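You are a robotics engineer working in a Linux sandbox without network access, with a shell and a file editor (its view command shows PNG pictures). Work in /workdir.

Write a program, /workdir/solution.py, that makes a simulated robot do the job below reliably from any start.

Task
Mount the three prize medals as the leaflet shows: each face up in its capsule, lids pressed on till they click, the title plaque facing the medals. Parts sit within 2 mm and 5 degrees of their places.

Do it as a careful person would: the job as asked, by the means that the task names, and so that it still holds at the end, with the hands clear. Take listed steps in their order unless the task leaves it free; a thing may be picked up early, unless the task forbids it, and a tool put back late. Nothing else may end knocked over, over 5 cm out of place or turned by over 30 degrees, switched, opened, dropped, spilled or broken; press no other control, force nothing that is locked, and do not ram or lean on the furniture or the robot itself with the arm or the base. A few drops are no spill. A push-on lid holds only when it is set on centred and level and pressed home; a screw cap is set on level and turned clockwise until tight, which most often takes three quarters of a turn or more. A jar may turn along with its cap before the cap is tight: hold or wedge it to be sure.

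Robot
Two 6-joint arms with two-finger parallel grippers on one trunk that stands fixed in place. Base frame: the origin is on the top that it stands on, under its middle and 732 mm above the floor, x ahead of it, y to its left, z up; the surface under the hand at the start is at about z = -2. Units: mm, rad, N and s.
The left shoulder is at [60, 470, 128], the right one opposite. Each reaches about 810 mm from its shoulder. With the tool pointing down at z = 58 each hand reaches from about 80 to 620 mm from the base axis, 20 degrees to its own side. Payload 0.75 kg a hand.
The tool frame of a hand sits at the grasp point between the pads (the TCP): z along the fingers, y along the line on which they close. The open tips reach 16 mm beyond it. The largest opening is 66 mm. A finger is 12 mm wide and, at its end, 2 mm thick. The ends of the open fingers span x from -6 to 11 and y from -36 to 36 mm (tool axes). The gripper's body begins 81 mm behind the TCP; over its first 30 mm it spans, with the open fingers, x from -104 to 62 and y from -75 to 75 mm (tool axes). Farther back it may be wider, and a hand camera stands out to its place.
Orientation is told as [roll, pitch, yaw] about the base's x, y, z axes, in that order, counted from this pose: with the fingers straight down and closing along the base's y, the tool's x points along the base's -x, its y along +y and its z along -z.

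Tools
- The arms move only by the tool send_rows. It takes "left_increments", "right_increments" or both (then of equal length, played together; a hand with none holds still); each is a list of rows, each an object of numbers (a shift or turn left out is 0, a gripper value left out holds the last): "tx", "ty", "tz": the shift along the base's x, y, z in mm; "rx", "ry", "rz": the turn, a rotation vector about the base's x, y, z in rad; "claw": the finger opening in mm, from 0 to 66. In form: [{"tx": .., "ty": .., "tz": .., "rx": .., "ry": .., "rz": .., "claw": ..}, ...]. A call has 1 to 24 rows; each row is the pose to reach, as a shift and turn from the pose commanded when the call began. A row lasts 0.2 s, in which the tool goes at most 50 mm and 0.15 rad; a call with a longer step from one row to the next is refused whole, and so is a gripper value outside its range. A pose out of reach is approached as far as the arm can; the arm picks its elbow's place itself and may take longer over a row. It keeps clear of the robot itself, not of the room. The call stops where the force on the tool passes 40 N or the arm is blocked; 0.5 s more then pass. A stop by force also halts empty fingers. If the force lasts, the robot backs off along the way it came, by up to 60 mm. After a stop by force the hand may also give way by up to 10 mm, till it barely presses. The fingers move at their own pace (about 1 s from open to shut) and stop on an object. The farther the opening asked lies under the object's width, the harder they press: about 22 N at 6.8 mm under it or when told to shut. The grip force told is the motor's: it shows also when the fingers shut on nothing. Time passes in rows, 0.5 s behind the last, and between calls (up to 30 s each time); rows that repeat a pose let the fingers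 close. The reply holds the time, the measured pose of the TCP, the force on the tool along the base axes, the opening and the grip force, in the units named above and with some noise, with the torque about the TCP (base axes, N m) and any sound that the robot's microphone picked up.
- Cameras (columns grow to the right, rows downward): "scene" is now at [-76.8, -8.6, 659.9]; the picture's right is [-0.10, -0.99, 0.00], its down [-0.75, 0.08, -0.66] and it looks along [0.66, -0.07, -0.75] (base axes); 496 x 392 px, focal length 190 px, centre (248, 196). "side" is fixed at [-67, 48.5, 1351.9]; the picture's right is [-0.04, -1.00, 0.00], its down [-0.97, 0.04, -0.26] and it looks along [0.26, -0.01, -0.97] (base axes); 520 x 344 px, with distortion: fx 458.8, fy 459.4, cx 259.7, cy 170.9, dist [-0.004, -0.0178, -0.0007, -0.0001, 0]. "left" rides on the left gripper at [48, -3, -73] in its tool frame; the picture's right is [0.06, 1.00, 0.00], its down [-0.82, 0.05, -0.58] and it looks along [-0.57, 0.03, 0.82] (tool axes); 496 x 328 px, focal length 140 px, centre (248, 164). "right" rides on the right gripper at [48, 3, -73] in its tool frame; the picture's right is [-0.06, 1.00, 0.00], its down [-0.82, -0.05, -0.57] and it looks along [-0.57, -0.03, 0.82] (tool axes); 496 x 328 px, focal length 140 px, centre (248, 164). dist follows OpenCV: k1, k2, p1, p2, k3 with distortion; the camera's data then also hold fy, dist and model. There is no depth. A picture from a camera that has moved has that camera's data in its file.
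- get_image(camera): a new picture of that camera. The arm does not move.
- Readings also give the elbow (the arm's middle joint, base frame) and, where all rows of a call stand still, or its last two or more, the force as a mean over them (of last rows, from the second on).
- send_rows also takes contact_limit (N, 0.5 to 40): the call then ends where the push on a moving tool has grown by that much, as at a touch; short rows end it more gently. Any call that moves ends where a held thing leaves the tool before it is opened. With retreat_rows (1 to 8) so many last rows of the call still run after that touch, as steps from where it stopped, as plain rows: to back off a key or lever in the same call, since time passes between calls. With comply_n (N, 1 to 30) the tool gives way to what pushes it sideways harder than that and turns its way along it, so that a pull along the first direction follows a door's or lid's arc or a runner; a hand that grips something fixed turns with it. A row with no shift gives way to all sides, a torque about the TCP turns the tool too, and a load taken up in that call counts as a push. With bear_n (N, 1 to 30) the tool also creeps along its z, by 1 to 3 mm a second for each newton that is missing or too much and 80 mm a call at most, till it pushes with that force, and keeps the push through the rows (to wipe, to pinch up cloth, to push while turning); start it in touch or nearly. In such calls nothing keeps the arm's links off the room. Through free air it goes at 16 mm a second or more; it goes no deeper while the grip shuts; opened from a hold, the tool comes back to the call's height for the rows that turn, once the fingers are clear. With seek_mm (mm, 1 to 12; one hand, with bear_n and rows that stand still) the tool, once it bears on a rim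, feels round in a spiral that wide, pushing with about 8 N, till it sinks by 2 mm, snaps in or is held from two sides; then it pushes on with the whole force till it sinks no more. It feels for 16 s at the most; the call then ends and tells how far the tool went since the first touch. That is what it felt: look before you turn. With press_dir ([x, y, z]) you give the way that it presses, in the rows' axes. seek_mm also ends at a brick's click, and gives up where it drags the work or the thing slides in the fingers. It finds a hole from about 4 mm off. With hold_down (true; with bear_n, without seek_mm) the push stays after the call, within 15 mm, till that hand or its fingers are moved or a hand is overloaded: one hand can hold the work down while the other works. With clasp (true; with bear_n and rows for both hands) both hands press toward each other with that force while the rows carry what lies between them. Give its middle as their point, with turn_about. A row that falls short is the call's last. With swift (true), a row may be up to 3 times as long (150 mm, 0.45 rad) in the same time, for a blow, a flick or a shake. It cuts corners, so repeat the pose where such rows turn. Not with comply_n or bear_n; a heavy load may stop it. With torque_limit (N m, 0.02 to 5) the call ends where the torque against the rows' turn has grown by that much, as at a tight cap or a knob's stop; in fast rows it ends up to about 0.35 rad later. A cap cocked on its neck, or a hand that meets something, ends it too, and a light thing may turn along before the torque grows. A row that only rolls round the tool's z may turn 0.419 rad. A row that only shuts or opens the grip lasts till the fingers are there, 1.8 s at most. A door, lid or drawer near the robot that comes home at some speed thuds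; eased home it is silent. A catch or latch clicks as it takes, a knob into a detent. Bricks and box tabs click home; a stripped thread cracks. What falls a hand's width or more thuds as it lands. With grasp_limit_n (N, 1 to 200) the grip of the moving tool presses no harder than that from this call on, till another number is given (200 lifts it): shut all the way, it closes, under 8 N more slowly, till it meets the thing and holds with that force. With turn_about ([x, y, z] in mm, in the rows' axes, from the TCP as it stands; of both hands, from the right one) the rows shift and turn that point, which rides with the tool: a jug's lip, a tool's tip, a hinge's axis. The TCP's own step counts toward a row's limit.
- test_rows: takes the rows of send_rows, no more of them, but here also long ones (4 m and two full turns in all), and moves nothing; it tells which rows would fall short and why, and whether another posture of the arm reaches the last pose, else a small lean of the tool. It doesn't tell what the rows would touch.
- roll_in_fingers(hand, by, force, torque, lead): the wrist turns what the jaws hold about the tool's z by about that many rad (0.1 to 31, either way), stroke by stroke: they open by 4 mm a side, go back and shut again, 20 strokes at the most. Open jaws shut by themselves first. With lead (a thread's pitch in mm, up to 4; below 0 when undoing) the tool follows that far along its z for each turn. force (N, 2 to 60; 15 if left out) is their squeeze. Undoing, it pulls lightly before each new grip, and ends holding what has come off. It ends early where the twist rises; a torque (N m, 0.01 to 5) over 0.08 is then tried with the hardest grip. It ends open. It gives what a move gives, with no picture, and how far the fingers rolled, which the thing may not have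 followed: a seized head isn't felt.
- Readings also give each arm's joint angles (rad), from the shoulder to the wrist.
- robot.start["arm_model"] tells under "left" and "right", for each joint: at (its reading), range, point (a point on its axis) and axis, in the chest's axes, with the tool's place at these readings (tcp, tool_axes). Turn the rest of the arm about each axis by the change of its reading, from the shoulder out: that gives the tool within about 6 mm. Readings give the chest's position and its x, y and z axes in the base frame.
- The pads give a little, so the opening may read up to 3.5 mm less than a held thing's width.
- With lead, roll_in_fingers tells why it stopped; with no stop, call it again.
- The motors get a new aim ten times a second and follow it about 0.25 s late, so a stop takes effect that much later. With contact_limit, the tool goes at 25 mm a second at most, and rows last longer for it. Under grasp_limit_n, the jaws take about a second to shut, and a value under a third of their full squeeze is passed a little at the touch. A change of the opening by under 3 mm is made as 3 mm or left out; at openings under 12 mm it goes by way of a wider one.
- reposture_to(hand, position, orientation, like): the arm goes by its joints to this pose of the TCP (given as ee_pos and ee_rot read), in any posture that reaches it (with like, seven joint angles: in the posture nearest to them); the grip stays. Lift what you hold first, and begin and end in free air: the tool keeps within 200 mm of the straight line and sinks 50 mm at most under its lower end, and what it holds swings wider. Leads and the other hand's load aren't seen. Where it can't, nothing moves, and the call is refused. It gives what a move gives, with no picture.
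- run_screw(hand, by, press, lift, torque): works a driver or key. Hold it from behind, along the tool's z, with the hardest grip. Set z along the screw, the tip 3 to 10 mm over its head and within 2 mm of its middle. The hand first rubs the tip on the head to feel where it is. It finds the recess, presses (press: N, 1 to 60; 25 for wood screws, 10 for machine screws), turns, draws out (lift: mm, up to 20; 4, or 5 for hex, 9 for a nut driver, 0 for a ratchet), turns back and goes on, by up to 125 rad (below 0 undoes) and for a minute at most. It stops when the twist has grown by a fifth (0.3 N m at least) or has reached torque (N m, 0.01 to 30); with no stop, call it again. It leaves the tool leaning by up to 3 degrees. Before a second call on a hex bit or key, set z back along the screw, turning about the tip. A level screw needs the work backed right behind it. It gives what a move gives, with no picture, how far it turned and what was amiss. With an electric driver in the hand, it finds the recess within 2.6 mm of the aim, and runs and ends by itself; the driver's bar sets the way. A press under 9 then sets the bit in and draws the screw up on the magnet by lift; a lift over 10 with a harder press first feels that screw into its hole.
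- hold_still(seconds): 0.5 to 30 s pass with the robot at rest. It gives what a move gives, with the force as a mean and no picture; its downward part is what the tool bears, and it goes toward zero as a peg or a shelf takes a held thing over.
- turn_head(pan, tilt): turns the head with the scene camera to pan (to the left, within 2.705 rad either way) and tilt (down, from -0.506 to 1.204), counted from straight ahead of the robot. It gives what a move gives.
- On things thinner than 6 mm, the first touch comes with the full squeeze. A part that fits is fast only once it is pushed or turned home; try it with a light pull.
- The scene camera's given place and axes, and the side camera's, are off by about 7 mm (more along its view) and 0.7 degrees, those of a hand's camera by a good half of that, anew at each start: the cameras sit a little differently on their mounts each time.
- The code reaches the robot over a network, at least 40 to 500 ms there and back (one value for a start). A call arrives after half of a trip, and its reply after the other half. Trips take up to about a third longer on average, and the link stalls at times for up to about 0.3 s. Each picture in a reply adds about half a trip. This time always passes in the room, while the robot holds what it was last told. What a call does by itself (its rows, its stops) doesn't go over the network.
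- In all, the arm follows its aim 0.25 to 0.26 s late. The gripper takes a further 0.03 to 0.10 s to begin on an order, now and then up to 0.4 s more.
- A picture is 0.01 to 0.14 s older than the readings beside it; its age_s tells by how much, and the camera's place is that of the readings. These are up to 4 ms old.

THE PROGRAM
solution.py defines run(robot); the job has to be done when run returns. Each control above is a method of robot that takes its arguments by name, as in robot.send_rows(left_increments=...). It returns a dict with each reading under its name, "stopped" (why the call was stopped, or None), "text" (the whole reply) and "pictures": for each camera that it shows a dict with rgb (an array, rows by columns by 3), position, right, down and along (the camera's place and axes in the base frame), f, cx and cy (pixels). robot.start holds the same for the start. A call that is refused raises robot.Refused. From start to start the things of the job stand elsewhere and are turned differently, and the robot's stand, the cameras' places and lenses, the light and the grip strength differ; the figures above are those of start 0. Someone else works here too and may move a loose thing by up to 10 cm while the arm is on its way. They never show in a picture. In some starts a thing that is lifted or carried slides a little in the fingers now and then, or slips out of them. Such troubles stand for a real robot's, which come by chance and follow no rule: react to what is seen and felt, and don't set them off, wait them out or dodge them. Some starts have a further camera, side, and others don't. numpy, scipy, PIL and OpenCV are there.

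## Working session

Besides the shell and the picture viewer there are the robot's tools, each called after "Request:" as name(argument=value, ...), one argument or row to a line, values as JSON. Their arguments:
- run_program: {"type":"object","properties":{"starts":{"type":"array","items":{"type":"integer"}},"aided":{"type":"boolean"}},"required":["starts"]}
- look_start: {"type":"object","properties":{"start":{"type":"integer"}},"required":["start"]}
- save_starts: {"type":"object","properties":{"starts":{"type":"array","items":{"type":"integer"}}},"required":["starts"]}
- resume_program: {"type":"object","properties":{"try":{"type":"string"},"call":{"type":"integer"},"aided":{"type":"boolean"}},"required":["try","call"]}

Start 0 reads:
clock: 0.0
left_ee_pos: [377.1, 361.6, 257.6]
left_ee_rot: [0.007, 0.019, -0.002]
left_force: [0.4, 0.7, 0.1]
left_torque: [0.02, 0.0, -0.02]
left_gripper_width: 65.9
left_finger_force: 0.0
left_joint angles: [0.33, -0.063, 0.0, 1.548, -0.002, 1.679, 0.326]
left_elbow: [98.0, 457.0, 431.1]
right_ee_pos: [284.9, -24.1, 224.7]
right_ee_rot: [-0.021, 0.012, 0.01]
right_force: [0.2, -0.1, -0.1]
right_torque: [-0.04, 0.02, -0.04]
right_gripper_width: 65.9
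right_finger_force: 0.1
right_joint angles: [1.103, 0.581, 0.0, 0.724, 0.002, 1.859, 1.093]
right_elbow: [157.0, -277.9, 346.0]
chest position: [0.1, 0.1, 128.1]
chest axes: [[1.0, 0.0, 0.0], [0.0, 1.0, 0.0], [0.0, 0.0, 1.0]]
head pan, tilt: [-0.103, 0.848]
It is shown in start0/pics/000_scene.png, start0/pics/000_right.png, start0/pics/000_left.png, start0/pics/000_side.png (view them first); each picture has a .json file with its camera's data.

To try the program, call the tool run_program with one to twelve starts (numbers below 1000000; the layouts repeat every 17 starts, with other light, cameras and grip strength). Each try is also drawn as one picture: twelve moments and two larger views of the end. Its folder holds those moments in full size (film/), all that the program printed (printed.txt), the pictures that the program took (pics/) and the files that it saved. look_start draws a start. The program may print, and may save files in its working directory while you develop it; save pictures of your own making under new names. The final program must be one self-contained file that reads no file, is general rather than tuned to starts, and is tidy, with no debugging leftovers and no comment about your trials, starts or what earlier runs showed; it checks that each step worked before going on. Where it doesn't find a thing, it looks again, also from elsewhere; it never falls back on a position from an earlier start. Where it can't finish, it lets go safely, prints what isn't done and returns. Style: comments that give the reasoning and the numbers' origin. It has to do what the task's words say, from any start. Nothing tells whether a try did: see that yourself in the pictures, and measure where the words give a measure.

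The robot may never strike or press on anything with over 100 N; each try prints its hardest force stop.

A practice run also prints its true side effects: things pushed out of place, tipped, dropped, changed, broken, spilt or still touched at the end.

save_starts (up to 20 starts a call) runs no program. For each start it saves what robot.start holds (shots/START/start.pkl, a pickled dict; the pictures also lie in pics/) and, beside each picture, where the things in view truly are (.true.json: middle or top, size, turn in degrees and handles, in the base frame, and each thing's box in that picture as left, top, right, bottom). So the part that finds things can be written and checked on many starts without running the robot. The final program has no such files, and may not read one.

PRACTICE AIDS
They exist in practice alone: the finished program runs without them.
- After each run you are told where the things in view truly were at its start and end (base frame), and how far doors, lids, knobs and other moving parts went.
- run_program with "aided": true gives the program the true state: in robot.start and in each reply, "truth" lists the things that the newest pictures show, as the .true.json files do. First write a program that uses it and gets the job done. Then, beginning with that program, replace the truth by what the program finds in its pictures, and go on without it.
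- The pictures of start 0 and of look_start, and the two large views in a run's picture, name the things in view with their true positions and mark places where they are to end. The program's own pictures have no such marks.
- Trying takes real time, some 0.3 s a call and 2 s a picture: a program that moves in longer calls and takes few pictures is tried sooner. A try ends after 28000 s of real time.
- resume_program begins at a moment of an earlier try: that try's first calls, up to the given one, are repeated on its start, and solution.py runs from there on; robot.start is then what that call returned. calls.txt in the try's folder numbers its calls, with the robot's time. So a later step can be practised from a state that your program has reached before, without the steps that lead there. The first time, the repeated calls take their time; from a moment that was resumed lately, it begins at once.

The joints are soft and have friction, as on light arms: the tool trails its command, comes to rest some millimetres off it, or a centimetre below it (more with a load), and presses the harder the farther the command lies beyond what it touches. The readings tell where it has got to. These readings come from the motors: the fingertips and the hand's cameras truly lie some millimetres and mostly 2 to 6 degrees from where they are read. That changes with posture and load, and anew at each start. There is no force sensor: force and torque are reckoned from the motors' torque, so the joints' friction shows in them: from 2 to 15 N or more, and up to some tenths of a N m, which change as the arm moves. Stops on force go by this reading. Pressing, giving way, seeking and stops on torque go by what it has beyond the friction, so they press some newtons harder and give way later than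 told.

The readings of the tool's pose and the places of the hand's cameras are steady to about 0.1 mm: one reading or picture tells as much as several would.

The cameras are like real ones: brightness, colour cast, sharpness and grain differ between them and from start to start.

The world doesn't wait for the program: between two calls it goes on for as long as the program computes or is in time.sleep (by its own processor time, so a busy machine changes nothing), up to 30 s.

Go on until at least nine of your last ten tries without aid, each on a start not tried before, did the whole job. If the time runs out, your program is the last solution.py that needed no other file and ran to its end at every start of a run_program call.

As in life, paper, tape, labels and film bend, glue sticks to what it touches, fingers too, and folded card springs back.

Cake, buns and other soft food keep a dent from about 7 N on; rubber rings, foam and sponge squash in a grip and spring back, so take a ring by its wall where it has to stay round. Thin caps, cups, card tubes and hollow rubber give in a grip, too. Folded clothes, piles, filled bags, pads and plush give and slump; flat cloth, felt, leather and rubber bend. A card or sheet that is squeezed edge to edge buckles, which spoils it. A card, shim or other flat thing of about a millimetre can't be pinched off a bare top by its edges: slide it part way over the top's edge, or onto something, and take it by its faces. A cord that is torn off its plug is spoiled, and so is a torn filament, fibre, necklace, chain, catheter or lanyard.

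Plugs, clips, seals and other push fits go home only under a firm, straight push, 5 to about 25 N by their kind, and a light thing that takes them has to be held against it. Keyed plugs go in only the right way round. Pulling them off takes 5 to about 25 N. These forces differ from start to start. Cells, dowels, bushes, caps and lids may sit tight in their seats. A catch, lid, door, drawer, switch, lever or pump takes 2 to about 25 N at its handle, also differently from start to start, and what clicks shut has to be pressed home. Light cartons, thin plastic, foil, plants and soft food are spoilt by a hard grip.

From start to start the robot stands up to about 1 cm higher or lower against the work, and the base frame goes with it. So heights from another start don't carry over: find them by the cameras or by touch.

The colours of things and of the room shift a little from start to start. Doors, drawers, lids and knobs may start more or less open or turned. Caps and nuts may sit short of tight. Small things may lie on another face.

```bash
cd /workdir; ls -laR . | head -50; cat start0/pics/*.json; nproc; free -g
```

```text
.:
total 16
drwxr-xr-x  4 agent agent 4096 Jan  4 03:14 .
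drwxr-xr-x 22 root  root  4096 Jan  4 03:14 ..
drwxr-xr-x  2 agent agent 4096 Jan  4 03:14 pics
drwxr-xr-x  3 agent agent 4096 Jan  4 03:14 start0

./pics:
total 8
drwxr-xr-x 2 agent agent 4096 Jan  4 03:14 .
drwxr-xr-x 4 agent agent 4096 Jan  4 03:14 ..

./start0:
total 12
drwxr-xr-x 3 agent agent 4096 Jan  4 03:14 .
drwxr-xr-x 4 agent agent 4096 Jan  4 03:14 ..
drwxr-xr-x 2 agent agent 4096 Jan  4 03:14 pics

./start0/pics:
total 1020
drwxr-xr-x 2 agent agent   4096 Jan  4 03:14 .
drwxr-xr-x 3 agent agent   4096 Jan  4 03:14 ..
-rw-r--r-- 1 agent agent    193 Jan  1  1970 000_left.json
-rw-r--r-- 1 agent agent 223209 Jan  1  1970 000_left.png
-rw-r--r-- 1 agent agent    197 Jan  1  1970 000_right.json
-rw-r--r-- 1 agent agent 215401 Jan  1  1970 000_right.png
-rw-r--r-- 1 agent agent    194 Jan  1  1970 000_scene.json
-rw-r--r-- 1 agent agent 312457 Jan  1  1970 000_scene.png
-rw-r--r-- 1 agent agent    273 Jan  1  1970 000_side.json
-rw-r--r-- 1 agent agent 259328 Jan  1  1970 000_side.png
{"position": [331.1, 358.3, 332.1], "right": [-0.0583, 0.9983, 0.0086], "down": [0.8274, 0.0436, 0.56], "along": [0.5586, 0.0398, -0.8285], "f": 140.5, "cx": 248.0, "cy": 164.0, "age_s": 0.044}{"position": [237.0, -19.7, 298.5], "right": [0.0479, 0.9986, -0.0212], "down": [0.8242, -0.0276, 0.5656], "along": [0.5643, -0.0446, -0.8244], "f": 140.5, "cx": 248.0, "cy": 164.0, "age_s": 0.033}{"position": [-76.8, -8.6, 659.9], "right": [-0.103, -0.9947, 0.0], "down": [-0.7458, 0.0772, -0.6616], "along": [0.6581, -0.0681, -0.7498], "f": 190.5, "cx": 248.0, "cy": 196.0, "age_s": 0.038}{"position": [-67.0, 48.5, 1351.9], "right": [-0.0387, -0.9993, 0.0], "down": [-0.9654, 0.0373, -0.2582], "along": [0.258, -0.01, -0.9661], "f": 458.8, "cx": 259.7, "cy": 170.9, "fy": 459.4, "dist": [-0.004, -0.0178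, -0.0007, -0.0001, 0], "model": "radial", "age_s": 0.095}2
               total        used        free      shared  buff/cache   available
Mem:               3           0           3           0           0           3
Swap:              0           0           0
```

View /workdir/start0/pics/000_scene.png

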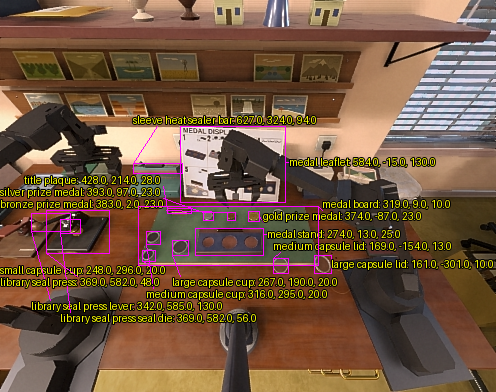

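View /workdir/start0/pics/000_right.png

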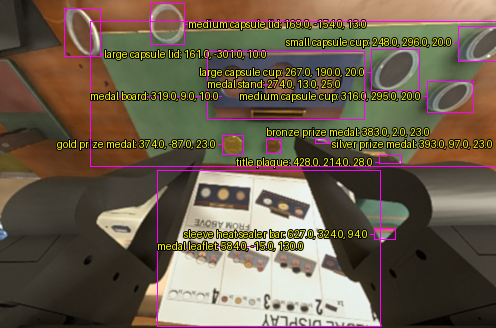

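View /workdir/start0/pics/000_left.png

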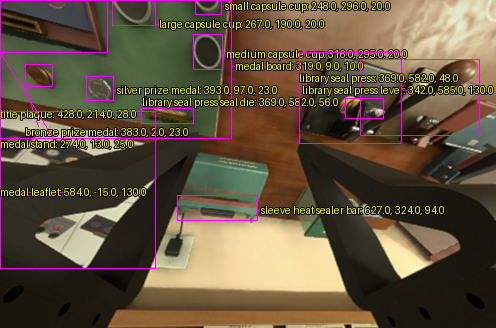

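View /workdir/start0/pics/000_side.png

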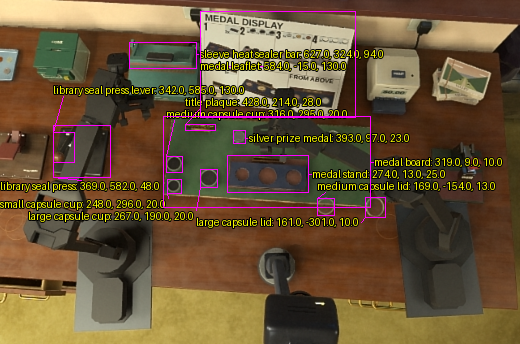

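Request:
save_starts(
  starts=[0,1,2,3,4,5,6,7,8,9,10,11,12,13,14,15,16],
)

```text
shots/0: start.pkl, pics/000_scene.true.json, pics/000_right.true.json, pics/000_left.true.json, pics/000_side.true.json
shots/1: start.pkl, pics/000_scene.true.json, pics/000_right.true.json, pics/000_left.true.json, pics/000_side.true.json
shots/2: start.pkl, pics/000_scene.true.json, pics/000_right.true.json, pics/000_left.true.json, pics/000_side.true.json
shots/3: start.pkl, pics/000_scene.true.json, pics/000_right.true.json, pics/000_left.true.json, pics/000_side.true.json
shots/4: start.pkl, pics/000_scene.true.json, pics/000_right.true.json, pics/000_left.true.json, pics/000_side.true.json
shots/5: start.pkl, pics/000_scene.true.json, pics/000_right.true.json, pics/000_left.true.json, pics/000_side.true.json
shots/6: start.pkl, pics/000_scene.true.json, pics/000_right.true.json, pics/000_left.true.json, pics/000_side.true.json
shots/7: start.pkl, pics/000_scene.true.json, pics/000_right.true.json, pics/000_left.true.json, pics/000_side.true.json
shots/8: start.pkl, pics/000_scene.true.json, pics/000_right.true.json, pics/000_left.true.json, pics/000_side.true.json
shots/9: start.pkl, pics/000_scene.true.json, pics/000_right.true.json, pics/000_left.true.json, pics/000_side.true.json
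shots/10: start.pkl, pics/000_scene.true.json, pics/000_right.true.json, pics/000_left.true.json, pics/000_side.true.json
shots/11: start.pkl, pics/000_scene.true.json, pics/000_right.true.json, pics/000_left.true.json, pics/000_side.true.json
shots/12: start.pkl, pics/000_scene.true.json, pics/000_right.true.json, pics/000_left.true.json, pics/000_side.true.json
shots/13: start.pkl, pics/000_scene.true.json, pics/000_right.true.json, pics/000_left.true.json, pics/000_side.true.json
shots/14: start.pkl, pics/000_scene.true.json, pics/000_right.true.json, pics/000_left.true.json, pics/000_side.true.json
shots/15: start.pkl, pics/000_scene.true.json, pics/000_right.true.json, pics/000_left.true.json, pics/000_side.true.json
shots/16: start.pkl, pics/000_scene.true.json, pics/000_right.true.json, pics/000_left.true.json, pics/000_side.true.json
```

```bash
cd /workdir; ls -R shots | head -40; cat shots/0/pics/*scene*.true.json; python3 -c "import cv2,scipy,numpy,sys;print(cv2.__version__,scipy.__version__,numpy.__version__,sys.version)"; pip list 2>/dev/null; which gcc g++
```

```text
shots:
0
1
10
11
12
13
14
15
16
2
3
4
5
6
7
8
9

shots/0:
pics
start.pkl

shots/0/pics:
000_left.json
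000_left.png
000_left.true.json
000_right.json
000_right.png
000_right.true.json
000_scene.json
000_scene.png
000_scene.true.json
000_side.json
000_side.png
000_side.true.json

shots/1:
pics
start.pkl
{"time_s": 0.0, "things": [{"name": "small capsule cup", "centre": [248.0, 296.0, 20.0], "size": [38.0, 38.0, 17.0], "yaw": -15.0, "tilt": 0, "foot_top_z": [12.0, 29.0], "box": [142, 250, 155, 261]}, {"name": "bronze prize medal", "centre": [383.0, 2.0, 23.0], "size": [32.0, 32.0, 5.0], "yaw": -96.0, "tilt": 0, "foot_top_z": [21.0, 26.0], "box": [227, 212, 235, 220]}, {"name": "large capsule cup", "centre": [267.0, 190.0, 20.0], "size": [52.0, 52.0, 17.0], "yaw": -96.0, "tilt": 0, "foot_top_z": [12.0, 29.0], "box": [172, 240, 188, 255]}, {"name": "gold prize medal", "centre": [374.0, -87.0, 23.0], "size": [46.0, 46.0, 5.0], "yaw": -96.0, "tilt": 0, "foot_top_z": [21.0, 26.0], "box": [248, 211, 259, 221]}, {"name": "medium capsule cup", "centre": [316.0, 295.0, 20.0], "size": [45.0, 45.0, 17.0], "yaw": -161.0, "tilt": 0, "foot_top_z": [12.0, 29.0], "box": [146, 231, 160, 244]}, {"name": "silver prize medal", "centre": [393.0, 97.0, 23.0], "size": [39.0, 39.0, 5.0], "yaw": -96.0, "tilt": 0, "foot_top_z": [21.0, 26.0], "box": [203, 212, 213, 220]}, {"name": "title plaque", "centre": [428.0, 214.0, 28.0], "size": [89.0, 4.0, 32.0], "yaw": -96.0, "tilt": 0, "foot_top_z": [12.0, 44.0], "box": [167, 208, 191, 213]}, {"name": "large capsule lid", "centre": [161.0, -301.0, 10.0], "size": [58.0, 58.0, 9.0], "yaw": -45.0, "tilt": 16, "foot_top_z": [-4.0, 23.0], "box": [314, 255, 331, 273]}, {"name": "medium capsule lid", "centre": [169.0, -154.0, 13.0], "size": [51.0, 51.0, 9.0], "yaw": -169.0, "tilt": 27, "foot_top_z": [-5.0, 31.0], "box": [273, 258, 288, 273]}, {"name": "medal stand",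 "centre": [274.0, 13.0, 25.0], "size": [236.0, 100.0, 26.0], "yaw": -96.0, "tilt": 0, "foot_top_z": [12.0, 38.0], "box": [195, 228, 263, 255]}, {"name": "medal board", "centre": [319.0, 9.0, 10.0], "size": [620.0, 250.0, 24.0], "yaw": -96.0, "tilt": 0, "foot_top_z": [-2.0, 22.0], "box": [138, 206, 318, 265]}, {"name": "library seal press lever", "centre": [342.0, 585.0, 130.0], "handles": [[317.0, 587.0, 165.0]], "moves": "turns", "axis": [-0.1, -0.99, 0.0], "pivot": [399.0, 579.0, 88.0], "now": -0.0, "shut_open": [0.0, 26.0], "box": [31, 213, 70, 231]}, {"name": "library seal press seal die", "centre": [369.0, 582.0, 56.0], "moves": "slides", "axis": [0.0, 0.0, -1.0], "now": -0.0, "shut_open": [0.0, 16.0], "box": [60, 219, 80, 233]}, {"name": "sleeve heat sealer bar", "centre": [627.0, 324.0, 94.0], "handles": [[629.0, 323.0, 114.0]], "moves": "turns", "axis": [-0.1, -0.99, 0.0], "pivot": [688.0, 317.0, 64.0], "now": -0.0, "shut_open": [0.0, 24.0], "box": [133, 163, 182, 173]}, {"name": "medal leaflet", "centre": [584.0, -15.0, 130.0], "size": [420.0, 193.0, 265.0], "yaw": -100.0, "tilt": 0, "foot_top_z": [-2.0, 263.0], "box": [180, 126, 285, 202]}, {"name": "library seal press", "centre": [369.0, 582.0, 48.0], "size": [152.0, 150.0, 100.0], "yaw": -96.0, "tilt": 0, "foot_top_z": [-2.0, 98.0], "box": [46, 210, 109, 253]}]}4.12.0 1.16.1 2.3.5 3.13.15 (main, Aug  5 2026, 12:25:43) [GCC 15.3.0]which: no gcc in (/usr/local/sbin:/usr/local/bin:/usr/sbin:/usr/bin:/sbin:/bin)
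which: no g++ in (/usr/local/sbin:/usr/local/bin:/usr/sbin:/usr/bin:/sbin:/bin)
```

```bash
cd /workdir; mkdir -p v; cat > tr.py <<'E'
import json,glob,sys
for s in range(17):
    T={}
    for f in glob.glob(f'shots/{s}/pics/*.true.json'):
        for t in json.load(open(f))['things']: T[t['name']]=t
    print('---',s)
    for n in sorted(T):
        t=T[n]
        if any(k in n for k in('medal','capsule','plaque')): print(f"{n:22s}",t['centre'],t.get('size'),t.get('yaw'),t.get('tilt'),t.get('foot_top_z'))
    print([n for n in T if not any(k in n for k in('medal','capsule','plaque'))])
E
python3 tr.py
python3 - <<'E'
import pickle
s=pickle.load(open('shots/0/start.pkl','rb'))
for k,v in s.items():
    if k!='pictures': print(k,v)
print({k:{a:(b if a!='rgb' else b.shape) for a,b in v.items()} for k,v in s['pictures'].items()})
E
```

```text
--- 0
bronze prize medal     [383.0, 2.0, 23.0] [32.0, 32.0, 5.0] -96.0 0 [21.0, 26.0]
gold prize medal       [374.0, -87.0, 23.0] [46.0, 46.0, 5.0] -96.0 0 [21.0, 26.0]
large capsule cup      [267.0, 190.0, 20.0] [52.0, 52.0, 17.0] -96.0 0 [12.0, 29.0]
large capsule lid      [161.0, -301.0, 10.0] [58.0, 58.0, 9.0] -45.0 16 [-4.0, 23.0]
medal board            [319.0, 9.0, 10.0] [620.0, 250.0, 24.0] -96.0 0 [-2.0, 22.0]
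medal leaflet          [584.0, -15.0, 130.0] [420.0, 193.0, 265.0] -100.0 0 [-2.0, 263.0]
medal stand            [274.0, 13.0, 25.0] [236.0, 100.0, 26.0] -96.0 0 [12.0, 38.0]
medium capsule cup     [316.0, 295.0, 20.0] [45.0, 45.0, 17.0] -161.0 0 [12.0, 29.0]
medium capsule lid     [169.0, -154.0, 13.0] [51.0, 51.0, 9.0] -169.0 27 [-5.0, 31.0]
silver prize medal     [393.0, 97.0, 23.0] [39.0, 39.0, 5.0] -96.0 0 [21.0, 26.0]
small capsule cup      [248.0, 296.0, 20.0] [38.0, 38.0, 17.0] -15.0 0 [12.0, 29.0]
title plaque           [428.0, 214.0, 28.0] [89.0, 4.0, 32.0] -96.0 0 [12.0, 44.0]
['library seal press lever', 'library seal press seal die', 'sleeve heat sealer bar', 'library seal press']
--- 1
bronze prize medal     [371.0, -68.0, 16.0] [32.0, 32.0, 5.0] -92.0 0 [14.0, 19.0]
gold prize medal       [368.0, -158.0, 16.0] [46.0, 46.0, 5.0] -92.0 0 [14.0, 19.0]
large capsule cup      [331.0, 191.0, 13.0] [52.0, 52.0, 17.0] -10.0 0 [5.0, 22.0]
large capsule lid      [204.0, -383.0, 6.0] [58.0, 58.0, 9.0] 56.0 22 [-13.0, 25.0]
medium capsule cup     [253.0, 256.0, 9.0] [45.0, 45.0, 17.0] -89.0 29 [-10.0, 28.0]
medium capsule lid     [170.0, -241.0, 7.0] [51.0, 51.0, 9.0] 43.0 29 [-14.0, 29.0]
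silver prize medal     [374.0, 27.0, 16.0] [39.0, 39.0, 5.0] -92.0 0 [14.0, 19.0]
small capsule cup      [173.0, 211.0, 6.0] [38.0, 38.0, 17.0] -27.0 25 [-12.0, 25.0]
small capsule lid      [332.0, -234.0, 9.0] [44.0, 44.0, 9.0] 131.0 0 [5.0, 14.0]
title plaque           [401.0, 146.0, 21.0] [89.0, 4.0, 32.0] -92.0 0 [5.0, 37.0]
['postage printer print key', 'postage printer', 'numbering press knob', 'sleeve heat sealer bar', 'numbering press', 'library seal press lever']
--- 2
bronze prize medal     [366.0, 5.0, 16.0] [32.0, 32.0, 5.0] -94.0 0 [13.0, 18.0]
gold prize medal       [361.0, -85.0, 16.0] [46.0, 46.0, 5.0] -94.0 0 [13.0, 18.0]
large capsule cup      [315.0, 286.0, 13.0] [52.0, 52.0, 17.0] -2.0 0 [4.0, 21.0]
large capsule lid      [226.0, -302.0, 7.0] [58.0, 58.0, 9.0] 83.0 26 [-10.0, 24.0]
medium capsule cup     [458.0, 245.0, 7.0] [45.0, 45.0, 17.0] 172.0 23 [-11.0, 24.0]
medium capsule lid     [158.0, -167.0, 6.0] [51.0, 51.0, 9.0] 179.0 27 [-10.0, 22.0]
silver prize medal     [372.0, 100.0, 16.0] [39.0, 39.0, 5.0] -94.0 0 [13.0, 18.0]
small capsule cup      [228.0, 273.0, 13.0] [38.0, 38.0, 17.0] 105.0 0 [4.0, 21.0]
small capsule lid      [359.0, -220.0, 9.0] [44.0, 44.0, 9.0] 61.0 0 [4.0, 13.0]
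title plaque           [402.0, 218.0, 20.0] [89.0, 4.0, 32.0] -94.0 0 [4.0, 36.0]
['postage printer print key', 'numbering press knob', 'postage printer', 'postcard bundle', 'numbering press']
--- 3
bronze prize medal     [366.0, 32.0, 18.0] [32.0, 32.0, 5.0] -85.0 0 [16.0, 21.0]
gold prize medal       [373.0, -58.0, 18.0] [46.0, 46.0, 5.0] -85.0 0 [16.0, 21.0]
large capsule cup      [298.0, 247.0, 15.0] [52.0, 52.0, 17.0] 95.0 0 [7.0, 24.0]
large capsule lid      [215.0, -286.0, 8.0] [58.0, 58.0, 9.0] 76.0 16 [-6.0, 22.0]
medal board            [301.0, 27.0, 5.0] [620.0, 250.0, 24.0] -85.0 0 [-7.0, 17.0]
medal leaflet          [573.0, 33.0, 125.0] [420.0, 193.0, 265.0] -82.0 0 [-7.0, 258.0]
medal stand            [256.0, 23.0, 20.0] [236.0, 100.0, 26.0] -85.0 0 [7.0, 33.0]
medium capsule cup     [326.0, 335.0, 15.0] [45.0, 45.0, 17.0] -46.0 0 [7.0, 24.0]
medium capsule lid     [311.0, -292.0, 8.0] [51.0, 51.0, 9.0] 14.0 26 [-10.0, 25.0]
silver prize medal     [358.0, 127.0, 18.0] [39.0, 39.0, 5.0] -85.0 0 [16.0, 21.0]
small capsule cup      [418.0, 278.0, 9.0] [38.0, 38.0, 17.0] 48.0 32 [-12.0, 31.0]
small capsule lid      [411.0, -169.0, 11.0] [44.0, 44.0, 9.0] -179.0 0 [7.0, 16.0]
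title plaque           [371.0, 248.0, 23.0] [89.0, 4.0, 32.0] -85.0 0 [7.0, 39.0]
['sleeve heat sealer bar', 'library seal press lever', 'sleeve heat sealer']
--- 4
bronze prize medal     [383.0, -4.0, 24.0] [32.0, 32.0, 5.0] -91.0 0 [21.0, 26.0]
gold prize medal       [381.0, -94.0, 24.0] [46.0, 46.0, 5.0] -91.0 0 [21.0, 26.0]
large capsule cup      [300.0, 188.0, 21.0] [52.0, 52.0, 17.0] 31.0 0 [12.0, 29.0]
large capsule lid      [265.0, -308.0, 17.0] [58.0, 58.0, 9.0] -89.0 0 [12.0, 21.0]
medal board            [318.0, -3.0, 10.0] [620.0, 250.0, 24.0] -91.0 0 [-2.0, 22.0]
medal stand            [273.0, -2.0, 25.0] [236.0, 100.0, 26.0] -91.0 0 [12.0, 38.0]
medium capsule cup     [328.0, 267.0, 21.0] [45.0, 45.0, 17.0] -106.0 0 [12.0, 29.0]
medium capsule lid     [173.0, -177.0, 11.0] [51.0, 51.0, 9.0] -148.0 20 [-5.0, 27.0]
silver prize medal     [386.0, 91.0, 24.0] [39.0, 39.0, 5.0] -91.0 0 [21.0, 26.0]
small capsule cup      [447.0, 216.0, 21.0] [38.0, 38.0, 17.0] -8.0 0 [12.0, 29.0]
small capsule lid      [405.0, -198.0, 17.0] [44.0, 44.0, 9.0] 82.0 0 [12.0, 21.0]
title plaque           [412.0, 210.0, 28.0] [89.0, 4.0, 32.0] -91.0 0 [12.0, 44.0]
['sleeve heat sealer bar', 'sleeve heat sealer', 'library seal press lever', 'library seal press seal die']
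--- 5
bronze prize medal     [400.0, -92.0, 23.0] [32.0, 32.0, 5.0] -90.0 0 [20.0, 25.0]
gold prize medal       [400.0, -182.0, 23.0] [46.0, 46.0, 5.0] -90.0 0 [20.0, 25.0]
large capsule cup      [254.0, 124.0, 20.0] [52.0, 52.0, 17.0] -170.0 0 [11.0, 28.0]
large capsule lid      [245.0, -370.0, 16.0] [58.0, 58.0, 9.0] 61.0 0 [11.0, 20.0]
medal board            [335.0, -93.0, 9.0] [620.0, 250.0, 24.0] -90.0 0 [-3.0, 21.0]
medal stand            [290.0, -93.0, 24.0] [236.0, 100.0, 26.0] -90.0 0 [11.0, 37.0]
medium capsule cup     [415.0, 206.0, 20.0] [45.0, 45.0, 17.0] -2.0 0 [11.0, 28.0]
medium capsule lid     [266.0, -266.0, 16.0] [51.0, 51.0, 9.0] -90.0 0 [11.0, 20.0]
silver prize medal     [399.0, 3.0, 23.0] [39.0, 39.0, 5.0] -90.0 0 [20.0, 25.0]
small capsule cup      [232.0, 197.0, 20.0] [38.0, 38.0, 17.0] 96.0 0 [11.0, 28.0]
small capsule lid      [392.0, -342.0, 16.0] [44.0, 44.0, 9.0] -51.0 0 [11.0, 20.0]
title plaque           [421.0, 123.0, 27.0] [89.0, 4.0, 32.0] -90.0 0 [11.0, 43.0]
['sleeve heat sealer bar', 'library seal press lever', 'sleeve heat sealer', 'library seal press seal die']
--- 6
bronze prize medal     [398.0, -2.0, 20.0] [32.0, 32.0, 5.0] -95.0 0 [18.0, 23.0]
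gold prize medal       [389.0, -92.0, 20.0] [46.0, 46.0, 5.0] -95.0 0 [18.0, 23.0]
large capsule cup      [362.0, 283.0, 17.0] [52.0, 52.0, 17.0] 108.0 0 [9.0, 26.0]
large capsule lid      [262.0, -341.0, -1.0] [58.0, 58.0, 9.0] 96.0 0 [-5.0, 4.0]
medal board            [333.0, 4.0, 7.0] [620.0, 250.0, 24.0] -95.0 0 [-5.0, 19.0]
medal leaflet          [592.0, -28.0, 127.0] [420.0, 193.0, 265.0] -99.0 0 [-5.0, 260.0]
medal stand            [288.0, 8.0, 22.0] [236.0, 100.0, 26.0] -95.0 0 [9.0, 35.0]
medium capsule cup     [456.0, 297.0, 17.0] [45.0, 45.0, 17.0] 98.0 0 [9.0, 26.0]
medium capsule lid     [216.0, -156.0, 13.0] [51.0, 51.0, 9.0] 141.0 0 [9.0, 18.0]
silver prize medal     [407.0, 92.0, 20.0] [39.0, 39.0, 5.0] -95.0 0 [18.0, 23.0]
small capsule cup      [287.0, 221.0, 17.0] [38.0, 38.0, 17.0] 75.0 0 [9.0, 26.0]
small capsule lid      [414.0, -204.0, 13.0] [44.0, 44.0, 9.0] 114.0 0 [9.0, 18.0]
title plaque           [441.0, 209.0, 25.0] [89.0, 4.0, 32.0] -95.0 0 [9.0, 41.0]
['library seal press lever', 'postage printer print key', 'picture postcard']
--- 7
bronze prize medal     [378.0, 68.0, 23.0] [32.0, 32.0, 5.0] -86.0 0 [21.0, 26.0]
gold prize medal       [384.0, -22.0, 23.0] [46.0, 46.0, 5.0] -86.0 0 [21.0, 26.0]
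large capsule cup      [182.0, 324.0, 20.0] [52.0, 52.0, 17.0] -20.0 0 [12.0, 29.0]
large capsule lid      [172.0, -173.0, 2.0] [58.0, 58.0, 9.0] 85.0 0 [-2.0, 7.0]
medium capsule cup     [174.0, -17.0, 13.0] [45.0, 45.0, 17.0] -6.0 21 [-4.0, 31.0]
medium capsule lid     [367.0, -236.0, 16.0] [51.0, 51.0, 9.0] -64.0 0 [12.0, 21.0]
silver prize medal     [371.0, 163.0, 23.0] [39.0, 39.0, 5.0] -86.0 0 [21.0, 26.0]
small capsule cup      [250.0, 349.0, 20.0] [38.0, 38.0, 17.0] -164.0 0 [12.0, 29.0]
small capsule lid      [406.0, -151.0, 16.0] [44.0, 44.0, 9.0] 166.0 0 [12.0, 21.0]
title plaque           [385.0, 284.0, 28.0] [89.0, 4.0, 32.0] -86.0 0 [12.0, 44.0]
['numbering press knob', 'numbering press', 'postage printer print key', 'postcard bundle']
--- 8
bronze prize medal     [396.0, -46.0, 24.0] [32.0, 32.0, 5.0] -97.0 0 [21.0, 26.0]
gold prize medal       [385.0, -136.0, 24.0] [46.0, 46.0, 5.0] -97.0 0 [21.0, 26.0]
large capsule cup      [384.0, 256.0, 21.0] [52.0, 52.0, 17.0] 108.0 0 [12.0, 30.0]
large capsule lid      [206.0, -357.0, 11.0] [58.0, 58.0, 9.0] 15.0 16 [-4.0, 26.0]
medal board            [331.0, -39.0, 10.0] [620.0, 250.0, 24.0] -97.0 0 [-2.0, 22.0]
medal leaflet          [591.0, -79.0, 131.0] [420.0, 193.0, 265.0] -92.0 0 [-2.0, 264.0]
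medal stand            [287.0, -34.0, 25.0] [236.0, 100.0, 26.0] -97.0 0 [12.0, 38.0]
medium capsule cup     [221.0, 254.0, 14.0] [45.0, 45.0, 17.0] -160.0 21 [-5.0, 33.0]
medium capsule lid     [254.0, -215.0, 17.0] [51.0, 51.0, 9.0] -55.0 0 [12.0, 21.0]
silver prize medal     [407.0, 48.0, 24.0] [39.0, 39.0, 5.0] -97.0 0 [21.0, 26.0]
small capsule cup      [299.0, 266.0, 21.0] [38.0, 38.0, 17.0] -138.0 0 [12.0, 30.0]
small capsule lid      [369.0, -269.0, 17.0] [44.0, 44.0, 9.0] 97.0 0 [12.0, 21.0]
title plaque           [444.0, 164.0, 28.0] [89.0, 4.0, 32.0] -97.0 0 [12.0, 44.0]
['library seal press lever', 'library seal press seal die', 'library seal press']
--- 9
bronze prize medal     [348.0, -84.0, 17.0] [32.0, 32.0, 5.0] -89.0 0 [14.0, 19.0]
gold prize medal       [350.0, -174.0, 17.0] [46.0, 46.0, 5.0] -89.0 0 [14.0, 19.0]
large capsule cup      [232.0, 111.0, 14.0] [52.0, 52.0, 17.0] 7.0 0 [5.0, 22.0]
large capsule lid      [210.0, -414.0, 4.0] [58.0, 58.0, 9.0] 170.0 18 [-11.0, 19.0]
medium capsule cup     [283.0, 196.0, 14.0] [45.0, 45.0, 17.0] 112.0 0 [5.0, 22.0]
medium capsule lid     [296.0, -374.0, 10.0] [51.0, 51.0, 9.0] -173.0 0 [5.0, 14.0]
silver prize medal     [347.0, 11.0, 17.0] [39.0, 39.0, 5.0] -89.0 0 [14.0, 19.0]
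small capsule cup      [183.0, 197.0, 14.0] [38.0, 38.0, 17.0] 136.0 0 [5.0, 22.0]
small capsule lid      [356.0, -247.0, 10.0] [44.0, 44.0, 9.0] 125.0 0 [5.0, 14.0]
title plaque           [368.0, 132.0, 21.0] [89.0, 4.0, 32.0] -89.0 0 [5.0, 37.0]
['postage printer print key', 'postage printer', 'numbering press knob', 'sleeve heat sealer bar', 'numbering press', 'sleeve heat sealer']
--- 10
bronze prize medal     [372.0, 84.0, 25.0] [32.0, 32.0, 5.0] -88.0 0 [22.0, 27.0]
gold prize medal       [376.0, -6.0, 25.0] [46.0, 46.0, 5.0] -88.0 0 [22.0, 27.0]
large capsule cup      [211.0, 243.0, 22.0] [52.0, 52.0, 17.0] 112.0 0 [13.0, 31.0]
large capsule lid      [242.0, -220.0, 18.0] [58.0, 58.0, 9.0] -170.0 0 [13.0, 22.0]
medium capsule cup     [322.0, 411.0, 15.0] [45.0, 45.0, 17.0] -175.0 22 [-1.0, 32.0]
medium capsule lid     [185.0, -103.0, 16.0] [51.0, 51.0, 9.0] 69.0 30 [-5.0, 37.0]
silver prize medal     [369.0, 179.0, 25.0] [39.0, 39.0, 5.0] -88.0 0 [22.0, 27.0]
small capsule cup      [249.0, 387.0, 22.0] [38.0, 38.0, 17.0] 82.0 0 [13.0, 31.0]
small capsule lid      [367.0, -105.0, 18.0] [44.0, 44.0, 9.0] -51.0 0 [13.0, 22.0]
title plaque           [387.0, 300.0, 29.0] [89.0, 4.0, 32.0] -88.0 0 [13.0, 45.0]
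['numbering press knob', 'numbering press', 'postcard bundle', 'library seal press lever', 'postage printer print key']
--- 11
bronze prize medal     [376.0, -9.0, 24.0] [32.0, 32.0, 5.0] -96.0 0 [21.0, 26.0]
gold prize medal       [367.0, -98.0, 24.0] [46.0, 46.0, 5.0] -96.0 0 [21.0, 26.0]
large capsule cup      [269.0, 226.0, 21.0] [52.0, 52.0, 17.0] -37.0 0 [12.0, 29.0]
large capsule lid      [141.0, -258.0, 11.0] [58.0, 58.0, 9.0] -126.0 17 [-5.0, 27.0]
medal board            [311.0, -2.0, 10.0] [620.0, 250.0, 24.0] -96.0 0 [-2.0, 22.0]
medal leaflet          [550.0, -55.0, 131.0] [420.0, 193.0, 265.0] -96.0 0 [-2.0, 264.0]
medal stand            [266.0, 2.0, 25.0] [236.0, 100.0, 26.0] -96.0 0 [12.0, 38.0]
medium capsule cup     [381.0, 292.0, 21.0] [45.0, 45.0, 17.0] 25.0 0 [12.0, 29.0]
medium capsule lid     [224.0, -166.0, 17.0] [51.0, 51.0, 9.0] -96.0 0 [12.0, 21.0]
silver prize medal     [385.0, 86.0, 24.0] [39.0, 39.0, 5.0] -96.0 0 [21.0, 26.0]
small capsule cup      [223.0, 310.0, 21.0] [38.0, 38.0, 17.0] 29.0 0 [12.0, 29.0]
small capsule lid      [360.0, -231.0, 17.0] [44.0, 44.0, 9.0] 71.0 0 [12.0, 21.0]
title plaque           [420.0, 203.0, 28.0] [89.0, 4.0, 32.0] -96.0 0 [12.0, 44.0]
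['library seal press lever', 'library seal press seal die', 'sleeve heat sealer bar']
--- 12
bronze prize medal     [352.0, -71.0, 25.0] [32.0, 32.0, 5.0] -95.0 0 [22.0, 27.0]
gold prize medal       [345.0, -160.0, 25.0] [46.0, 46.0, 5.0] -95.0 0 [22.0, 27.0]
large capsule cup      [315.0, 251.0, 19.0] [52.0, 52.0, 17.0] -45.0 29 [-6.0, 45.0]
large capsule lid      [144.0, -329.0, 18.0] [58.0, 58.0, 9.0] -40.0 0 [13.0, 22.0]
medal board            [287.0, -65.0, 11.0] [620.0, 250.0, 24.0] -95.0 0 [-1.0, 23.0]
medal leaflet          [563.0, -157.0, 132.0] [420.0, 193.0, 265.0] -95.0 0 [-1.0, 265.0]
medal stand            [243.0, -61.0, 26.0] [236.0, 100.0, 26.0] -95.0 0 [13.0, 39.0]
medium capsule cup     [327.0, 161.0, 22.0] [45.0, 45.0, 17.0] -59.0 0 [13.0, 30.0]
medium capsule lid     [239.0, -227.0, 18.0] [51.0, 51.0, 9.0] 80.0 0 [13.0, 22.0]
silver prize medal     [360.0, 24.0, 25.0] [39.0, 39.0, 5.0] -95.0 0 [22.0, 27.0]
small capsule cup      [180.0, 273.0, 8.0] [38.0, 38.0, 17.0] 28.0 0 [-1.0, 16.0]
small capsule lid      [324.0, -307.0, 18.0] [44.0, 44.0, 9.0] 79.0 0 [13.0, 22.0]
title plaque           [393.0, 142.0, 29.0] [89.0, 4.0, 32.0] -95.0 0 [13.0, 45.0]
['library seal press lever', 'sleeve heat sealer bar', 'library seal press seal die']
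--- 13
bronze prize medal     [360.0, 43.0, 23.0] [32.0, 32.0, 5.0] -93.0 0 [20.0, 25.0]
gold prize medal       [356.0, -47.0, 23.0] [46.0, 46.0, 5.0] -93.0 0 [20.0, 25.0]
large capsule cup      [295.0, 254.0, 20.0] [52.0, 52.0, 17.0] 69.0 0 [11.0, 28.0]
large capsule lid      [225.0, -246.0, 16.0] [58.0, 58.0, 9.0] 147.0 0 [11.0, 20.0]
medium capsule cup     [341.0, 323.0, 20.0] [45.0, 45.0, 17.0] 4.0 0 [11.0, 28.0]
medium capsule lid     [217.0, -122.0, 16.0] [51.0, 51.0, 9.0] -93.0 0 [11.0, 20.0]
silver prize medal     [365.0, 138.0, 23.0] [39.0, 39.0, 5.0] -93.0 0 [20.0, 25.0]
small capsule cup      [264.0, 352.0, 20.0] [38.0, 38.0, 17.0] 69.0 0 [11.0, 28.0]
small capsule lid      [291.0, -136.0, 16.0] [44.0, 44.0, 9.0] -139.0 0 [11.0, 20.0]
title plaque           [394.0, 257.0, 27.0] [89.0, 4.0, 32.0] -93.0 0 [11.0, 43.0]
['numbering press knob', 'numbering press', 'postage printer print key', 'library seal press lever', 'postcard bundle']
--- 14
bronze prize medal     [347.0, -70.0, 24.0] [32.0, 32.0, 5.0] -97.0 0 [21.0, 26.0]
gold prize medal       [336.0, -159.0, 24.0] [46.0, 46.0, 5.0] -97.0 0 [21.0, 26.0]
large capsule cup      [263.0, 111.0, 21.0] [52.0, 52.0, 17.0] 1.0 0 [12.0, 29.0]
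large capsule lid      [139.0, -255.0, 17.0] [58.0, 58.0, 9.0] 18.0 0 [12.0, 21.0]
medal board            [282.0, -63.0, 10.0] [620.0, 250.0, 24.0] -97.0 0 [-2.0, 22.0]
medal leaflet          [556.0, -102.0, 131.0] [420.0, 193.0, 265.0] -94.0 0 [-2.0, 263.0]
medal stand            [237.0, -57.0, 25.0] [236.0, 100.0, 26.0] -97.0 0 [12.0, 38.0]
medium capsule cup     [389.0, 230.0, 21.0] [45.0, 45.0, 17.0] -109.0 0 [12.0, 29.0]
medium capsule lid     [279.0, -318.0, 17.0] [51.0, 51.0, 9.0] -127.0 0 [12.0, 21.0]
silver prize medal     [358.0, 24.0, 24.0] [39.0, 39.0, 5.0] -97.0 0 [21.0, 26.0]
small capsule cup      [174.0, 216.0, 14.0] [38.0, 38.0, 17.0] 161.0 28 [-4.0, 32.0]
small capsule lid      [289.0, -238.0, 17.0] [44.0, 44.0, 9.0] 53.0 0 [12.0, 21.0]
title plaque           [394.0, 141.0, 28.0] [89.0, 4.0, 32.0] -97.0 0 [12.0, 44.0]
['library seal press lever', 'library seal press seal die', 'sleeve heat sealer bar']
--- 15
bronze prize medal     [351.0, -71.0, 25.0] [32.0, 32.0, 5.0] -96.0 0 [23.0, 28.0]
gold prize medal       [341.0, -161.0, 25.0] [46.0, 46.0, 5.0] -96.0 0 [23.0, 28.0]
large capsule cup      [280.0, 95.0, 22.0] [52.0, 52.0, 17.0] 82.0 0 [14.0, 31.0]
large capsule lid      [148.0, -344.0, 18.0] [58.0, 58.0, 9.0] 175.0 12 [5.0, 31.0]
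medal board            [286.0, -64.0, 12.0] [620.0, 250.0, 24.0] -96.0 0 [0.0, 24.0]
medal leaflet          [528.0, -125.0, 132.0] [420.0, 193.0, 265.0] -95.0 0 [0.0, 265.0]
medal stand            [242.0, -59.0, 27.0] [236.0, 100.0, 26.0] -96.0 0 [14.0, 40.0]
medium capsule cup     [322.0, 176.0, 22.0] [45.0, 45.0, 17.0] 71.0 0 [14.0, 31.0]
medium capsule lid     [324.0, -365.0, 18.0] [51.0, 51.0, 9.0] 56.0 0 [14.0, 23.0]
silver prize medal     [361.0, 23.0, 25.0] [39.0, 39.0, 5.0] -96.0 0 [23.0, 28.0]
small capsule cup      [399.0, 243.0, 18.0] [38.0, 38.0, 17.0] -88.0 44 [-2.0, 39.0]
small capsule lid      [326.0, -251.0, 18.0] [44.0, 44.0, 9.0] -71.0 0 [14.0, 23.0]
title plaque           [398.0, 140.0, 30.0] [89.0, 4.0, 32.0] -96.0 0 [14.0, 46.0]
['sleeve heat sealer bar', 'library seal press lever', 'picture postcard']
--- 16
bronze prize medal     [374.0, 68.0, 21.0] [32.0, 32.0, 5.0] -83.0 0 [19.0, 24.0]
gold prize medal       [385.0, -21.0, 21.0] [46.0, 46.0, 5.0] -83.0 0 [19.0, 24.0]
large capsule cup      [245.0, 244.0, 18.0] [52.0, 52.0, 17.0] 100.0 0 [10.0, 27.0]
large capsule lid      [243.0, -228.0, 14.0] [58.0, 58.0, 9.0] 119.0 0 [10.0, 19.0]
medium capsule cup     [295.0, 364.0, 18.0] [45.0, 45.0, 17.0] -118.0 0 [10.0, 27.0]
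medium capsule lid     [310.0, -124.0, 14.0] [51.0, 51.0, 9.0] 99.0 0 [10.0, 19.0]
silver prize medal     [363.0, 162.0, 21.0] [39.0, 39.0, 5.0] -83.0 0 [19.0, 24.0]
small capsule cup      [146.0, 311.0, 14.0] [38.0, 38.0, 17.0] -157.0 42 [-7.0, 35.0]
small capsule lid      [390.0, -177.0, 14.0] [44.0, 44.0, 9.0] 45.0 0 [10.0, 19.0]
title plaque           [372.0, 284.0, 26.0] [89.0, 4.0, 32.0] -83.0 0 [10.0, 42.0]
['numbering press knob', 'numbering press', 'postage printer print key', 'postcard bundle', 'library seal press lever']
stopped None
text clock: 0.0
left_ee_pos: [377.1, 361.6, 257.6]
left_ee_rot: [0.007, 0.019, -0.002]
left_force: [0.4, 0.7, 0.1]
left_torque: [0.02, 0.0, -0.02]
left_gripper_width: 65.9
left_finger_force: 0.0
left_joint angles: [0.33, -0.063, 0.0, 1.548, -0.002, 1.679, 0.326]
left_elbow: [98.0, 457.0, 431.1]
right_ee_pos: [284.9, -24.1, 224.7]
right_ee_rot: [-0.021, 0.012, 0.01]
right_force: [0.2, -0.1, -0.1]
right_torque: [-0.04, 0.02, -0.04]
right_gripper_width: 65.9
right_finger_force: 0.1
right_joint angles: [1.103, 0.581, 0.0, 0.724, 0.002, 1.859, 1.093]
right_elbow: [157.0, -277.9, 346.0]
chest position: [0.1, 0.1, 128.1]
chest axes: [[1.0, 0.0, 0.0], [0.0, 1.0, 0.0], [0.0, 0.0, 1.0]]
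head pan, tilt: [-0.103, 0.848]
clock 0.0
left_ee_pos [377.1, 361.6, 257.6]
left_ee_rot [0.007, 0.019, -0.002]
left_force [0.4, 0.7, 0.1]
left_torque [0.02, 0.0, -0.02]
left_gripper_width 65.9
left_finger_force 0.0
left_joint angles [0.33, -0.063, 0.0, 1.548, -0.002, 1.679, 0.326]
left_elbow [98.0, 457.0, 431.1]
right_ee_pos [284.9, -24.1, 224.7]
right_ee_rot [-0.021, 0.012, 0.01]
right_force [0.2, -0.1, -0.1]
right_torque [-0.04, 0.02, -0.04]
right_gripper_width 65.9
right_finger_force 0.1
right_joint angles [1.103, 0.581, 0.0, 0.724, 0.002, 1.859, 1.093]
right_elbow [157.0, -277.9, 346.0]
chest position [0.1, 0.1, 128.1]
chest axes [[1.0, 0.0, 0.0], [0.0, 1.0, 0.0], [0.0, 0.0, 1.0]]
head pan, tilt [-0.103, 0.848]
arm_model {'left': {'at': [0.33022, -0.06336, 0.0, 1.54741, -0.00105, 1.67866, 0.32707], 'range': [[-3.05433, 3.05433], [-1.81514, 1.22173], [0.0, 0.0], [0.03491, 3.10669], [-3.05433, 3.05433], [-1.8326, 2.19911], [-3.05433, 3.05433]], 'point': [[60.0, 470.0, -48.0], [60.0, 470.0, 0.0], [60.0, 470.0, 0.0], [98.3, 456.9, 303.2], [286.8, 392.3, 320.5], [381.0, 360.0, 329.2], [378.9, 360.8, 224.5]], 'axis': [[0.0, 0.0, -1.0], [0.3242, 0.946, 0.0], [0.0, 0.0, 0.0], [0.3242, 0.946, 0.0], [-0.9424, 0.323, -0.0866], [0.3241, 0.946, 0.001], [0.0197, -0.0079, 0.9998]], 'slides': [False, False, False, False, False, False, False], 'tcp': [377.1, 361.5, 129.5], 'tool_axes': [[-0.9998, 0.0021, 0.0189], [0.0023, 1.0, 0.0078], [-0.0189, 0.0079, -0.9998]]}, 'right': {'at': [1.1027, 0.58189, 0.0, 0.72484, 0.00244, 1.85912, 1.09188], 'range': [[-3.05433, 3.05433], [-1.81514, 1.22173], [0.0, 0.0], [0.03491, 3.10669], [-3.05433, 3.05433], [-1.8326, 2.19911], [-3.05433, 3.05433]], 'point': [[60.0, -470.0, -48.0], [60.0, -470.0, 0.0], [60.0, -470.0, 0.0], [156.8, -278.4, 217.9], [243.9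, -106.1, 270.1], [287.5, -20.0, 296.2], [286.1, -22.1, 191.5]], 'axis': [[0.0, 0.0, 1.0], [-0.8925, 0.4511, 0.0], [0.0, 0.0, 0.0], [-0.8925, 0.4511, 0.0], [0.4355, 0.8615, 0.2611], [-0.8927, 0.4506, 0.0023], [-0.013, -0.0206, -0.9997]], 'slides': [False, False, False, False, False, False, False], 'tcp': [285.0, -24.1, 96.6], 'tool_axes': [[-0.9999, -0.0106, 0.0124], [-0.0109, 0.9997, -0.0204], [-0.0122, -0.0206, -0.9997]]}}
{'scene': {'position': array([-76.8,  -8.6, 659.9]), 'right': array([-0.103 , -0.9947,  0.    ]), 'down': array([-0.7458,  0.0772, -0.6616]), 'along': array([ 0.6581, -0.0681, -0.7498]), 'f': 190.5, 'cx': 248.0, 'cy': 196.0, 'age_s': 0.038, 'rgb': (392, 496, 3)}, 'right': {'position': array([237. , -19.7, 298.5]), 'right': array([ 0.0479,  0.9986, -0.0212]), 'down': array([ 0.8242, -0.0276,  0.5656]), 'along': array([ 0.5643, -0.0446, -0.8244]), 'f': 140.5, 'cx': 248.0, 'cy': 164.0, 'age_s': 0.033, 'rgb': (328, 496, 3)}, 'left': {'position': array([331.1, 358.3, 332.1]), 'right': array([-0.0583,  0.9983,  0.0086]), 'down': array([0.8274, 0.0436, 0.56  ]), 'along': array([ 0.5586,  0.0398, -0.8285]), 'f': 140.5, 'cx': 248.0, 'cy': 164.0, 'age_s': 0.044, 'rgb': (328, 496, 3)}, 'side': {'position': array([ -67. ,   48.5, 1351.9]), 'right': array([-0.0387, -0.9993,  0.    ]), 'down': array([-0.9654,  0.0373, -0.2582]), 'along': array([ 0.258 , -0.01  , -0.9661]), 'f': 458.8, 'cx': 259.7, 'cy': 170.9, 'fy': 459.4, 'dist': array([-0.004 , -0.0178, -0.0007, -0.0001,  0.    ]), 'model': 'radial', 'age_s': 0.095, 'rgb': (344, 520, 3)}}
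```

```bash
cd /workdir; python3 - <<'E'
from PIL import Image
for c,n in (('side',3),('scene',3)):
    im=Image.open(f'shots/0/pics/000_{c}.png'); im.resize((im.width*n,im.height*n),Image.LANCZOS).save(f'v/{c}0.png')
W=Image.new('RGB',(520*3,344*3))
for i in range(9):
    W.paste(Image.open(f'shots/{i+1}/pics/000_side.png'),(i%3*520,i//3*344))
W.save('v/sides.png')
E
```

```text
(no output)
```

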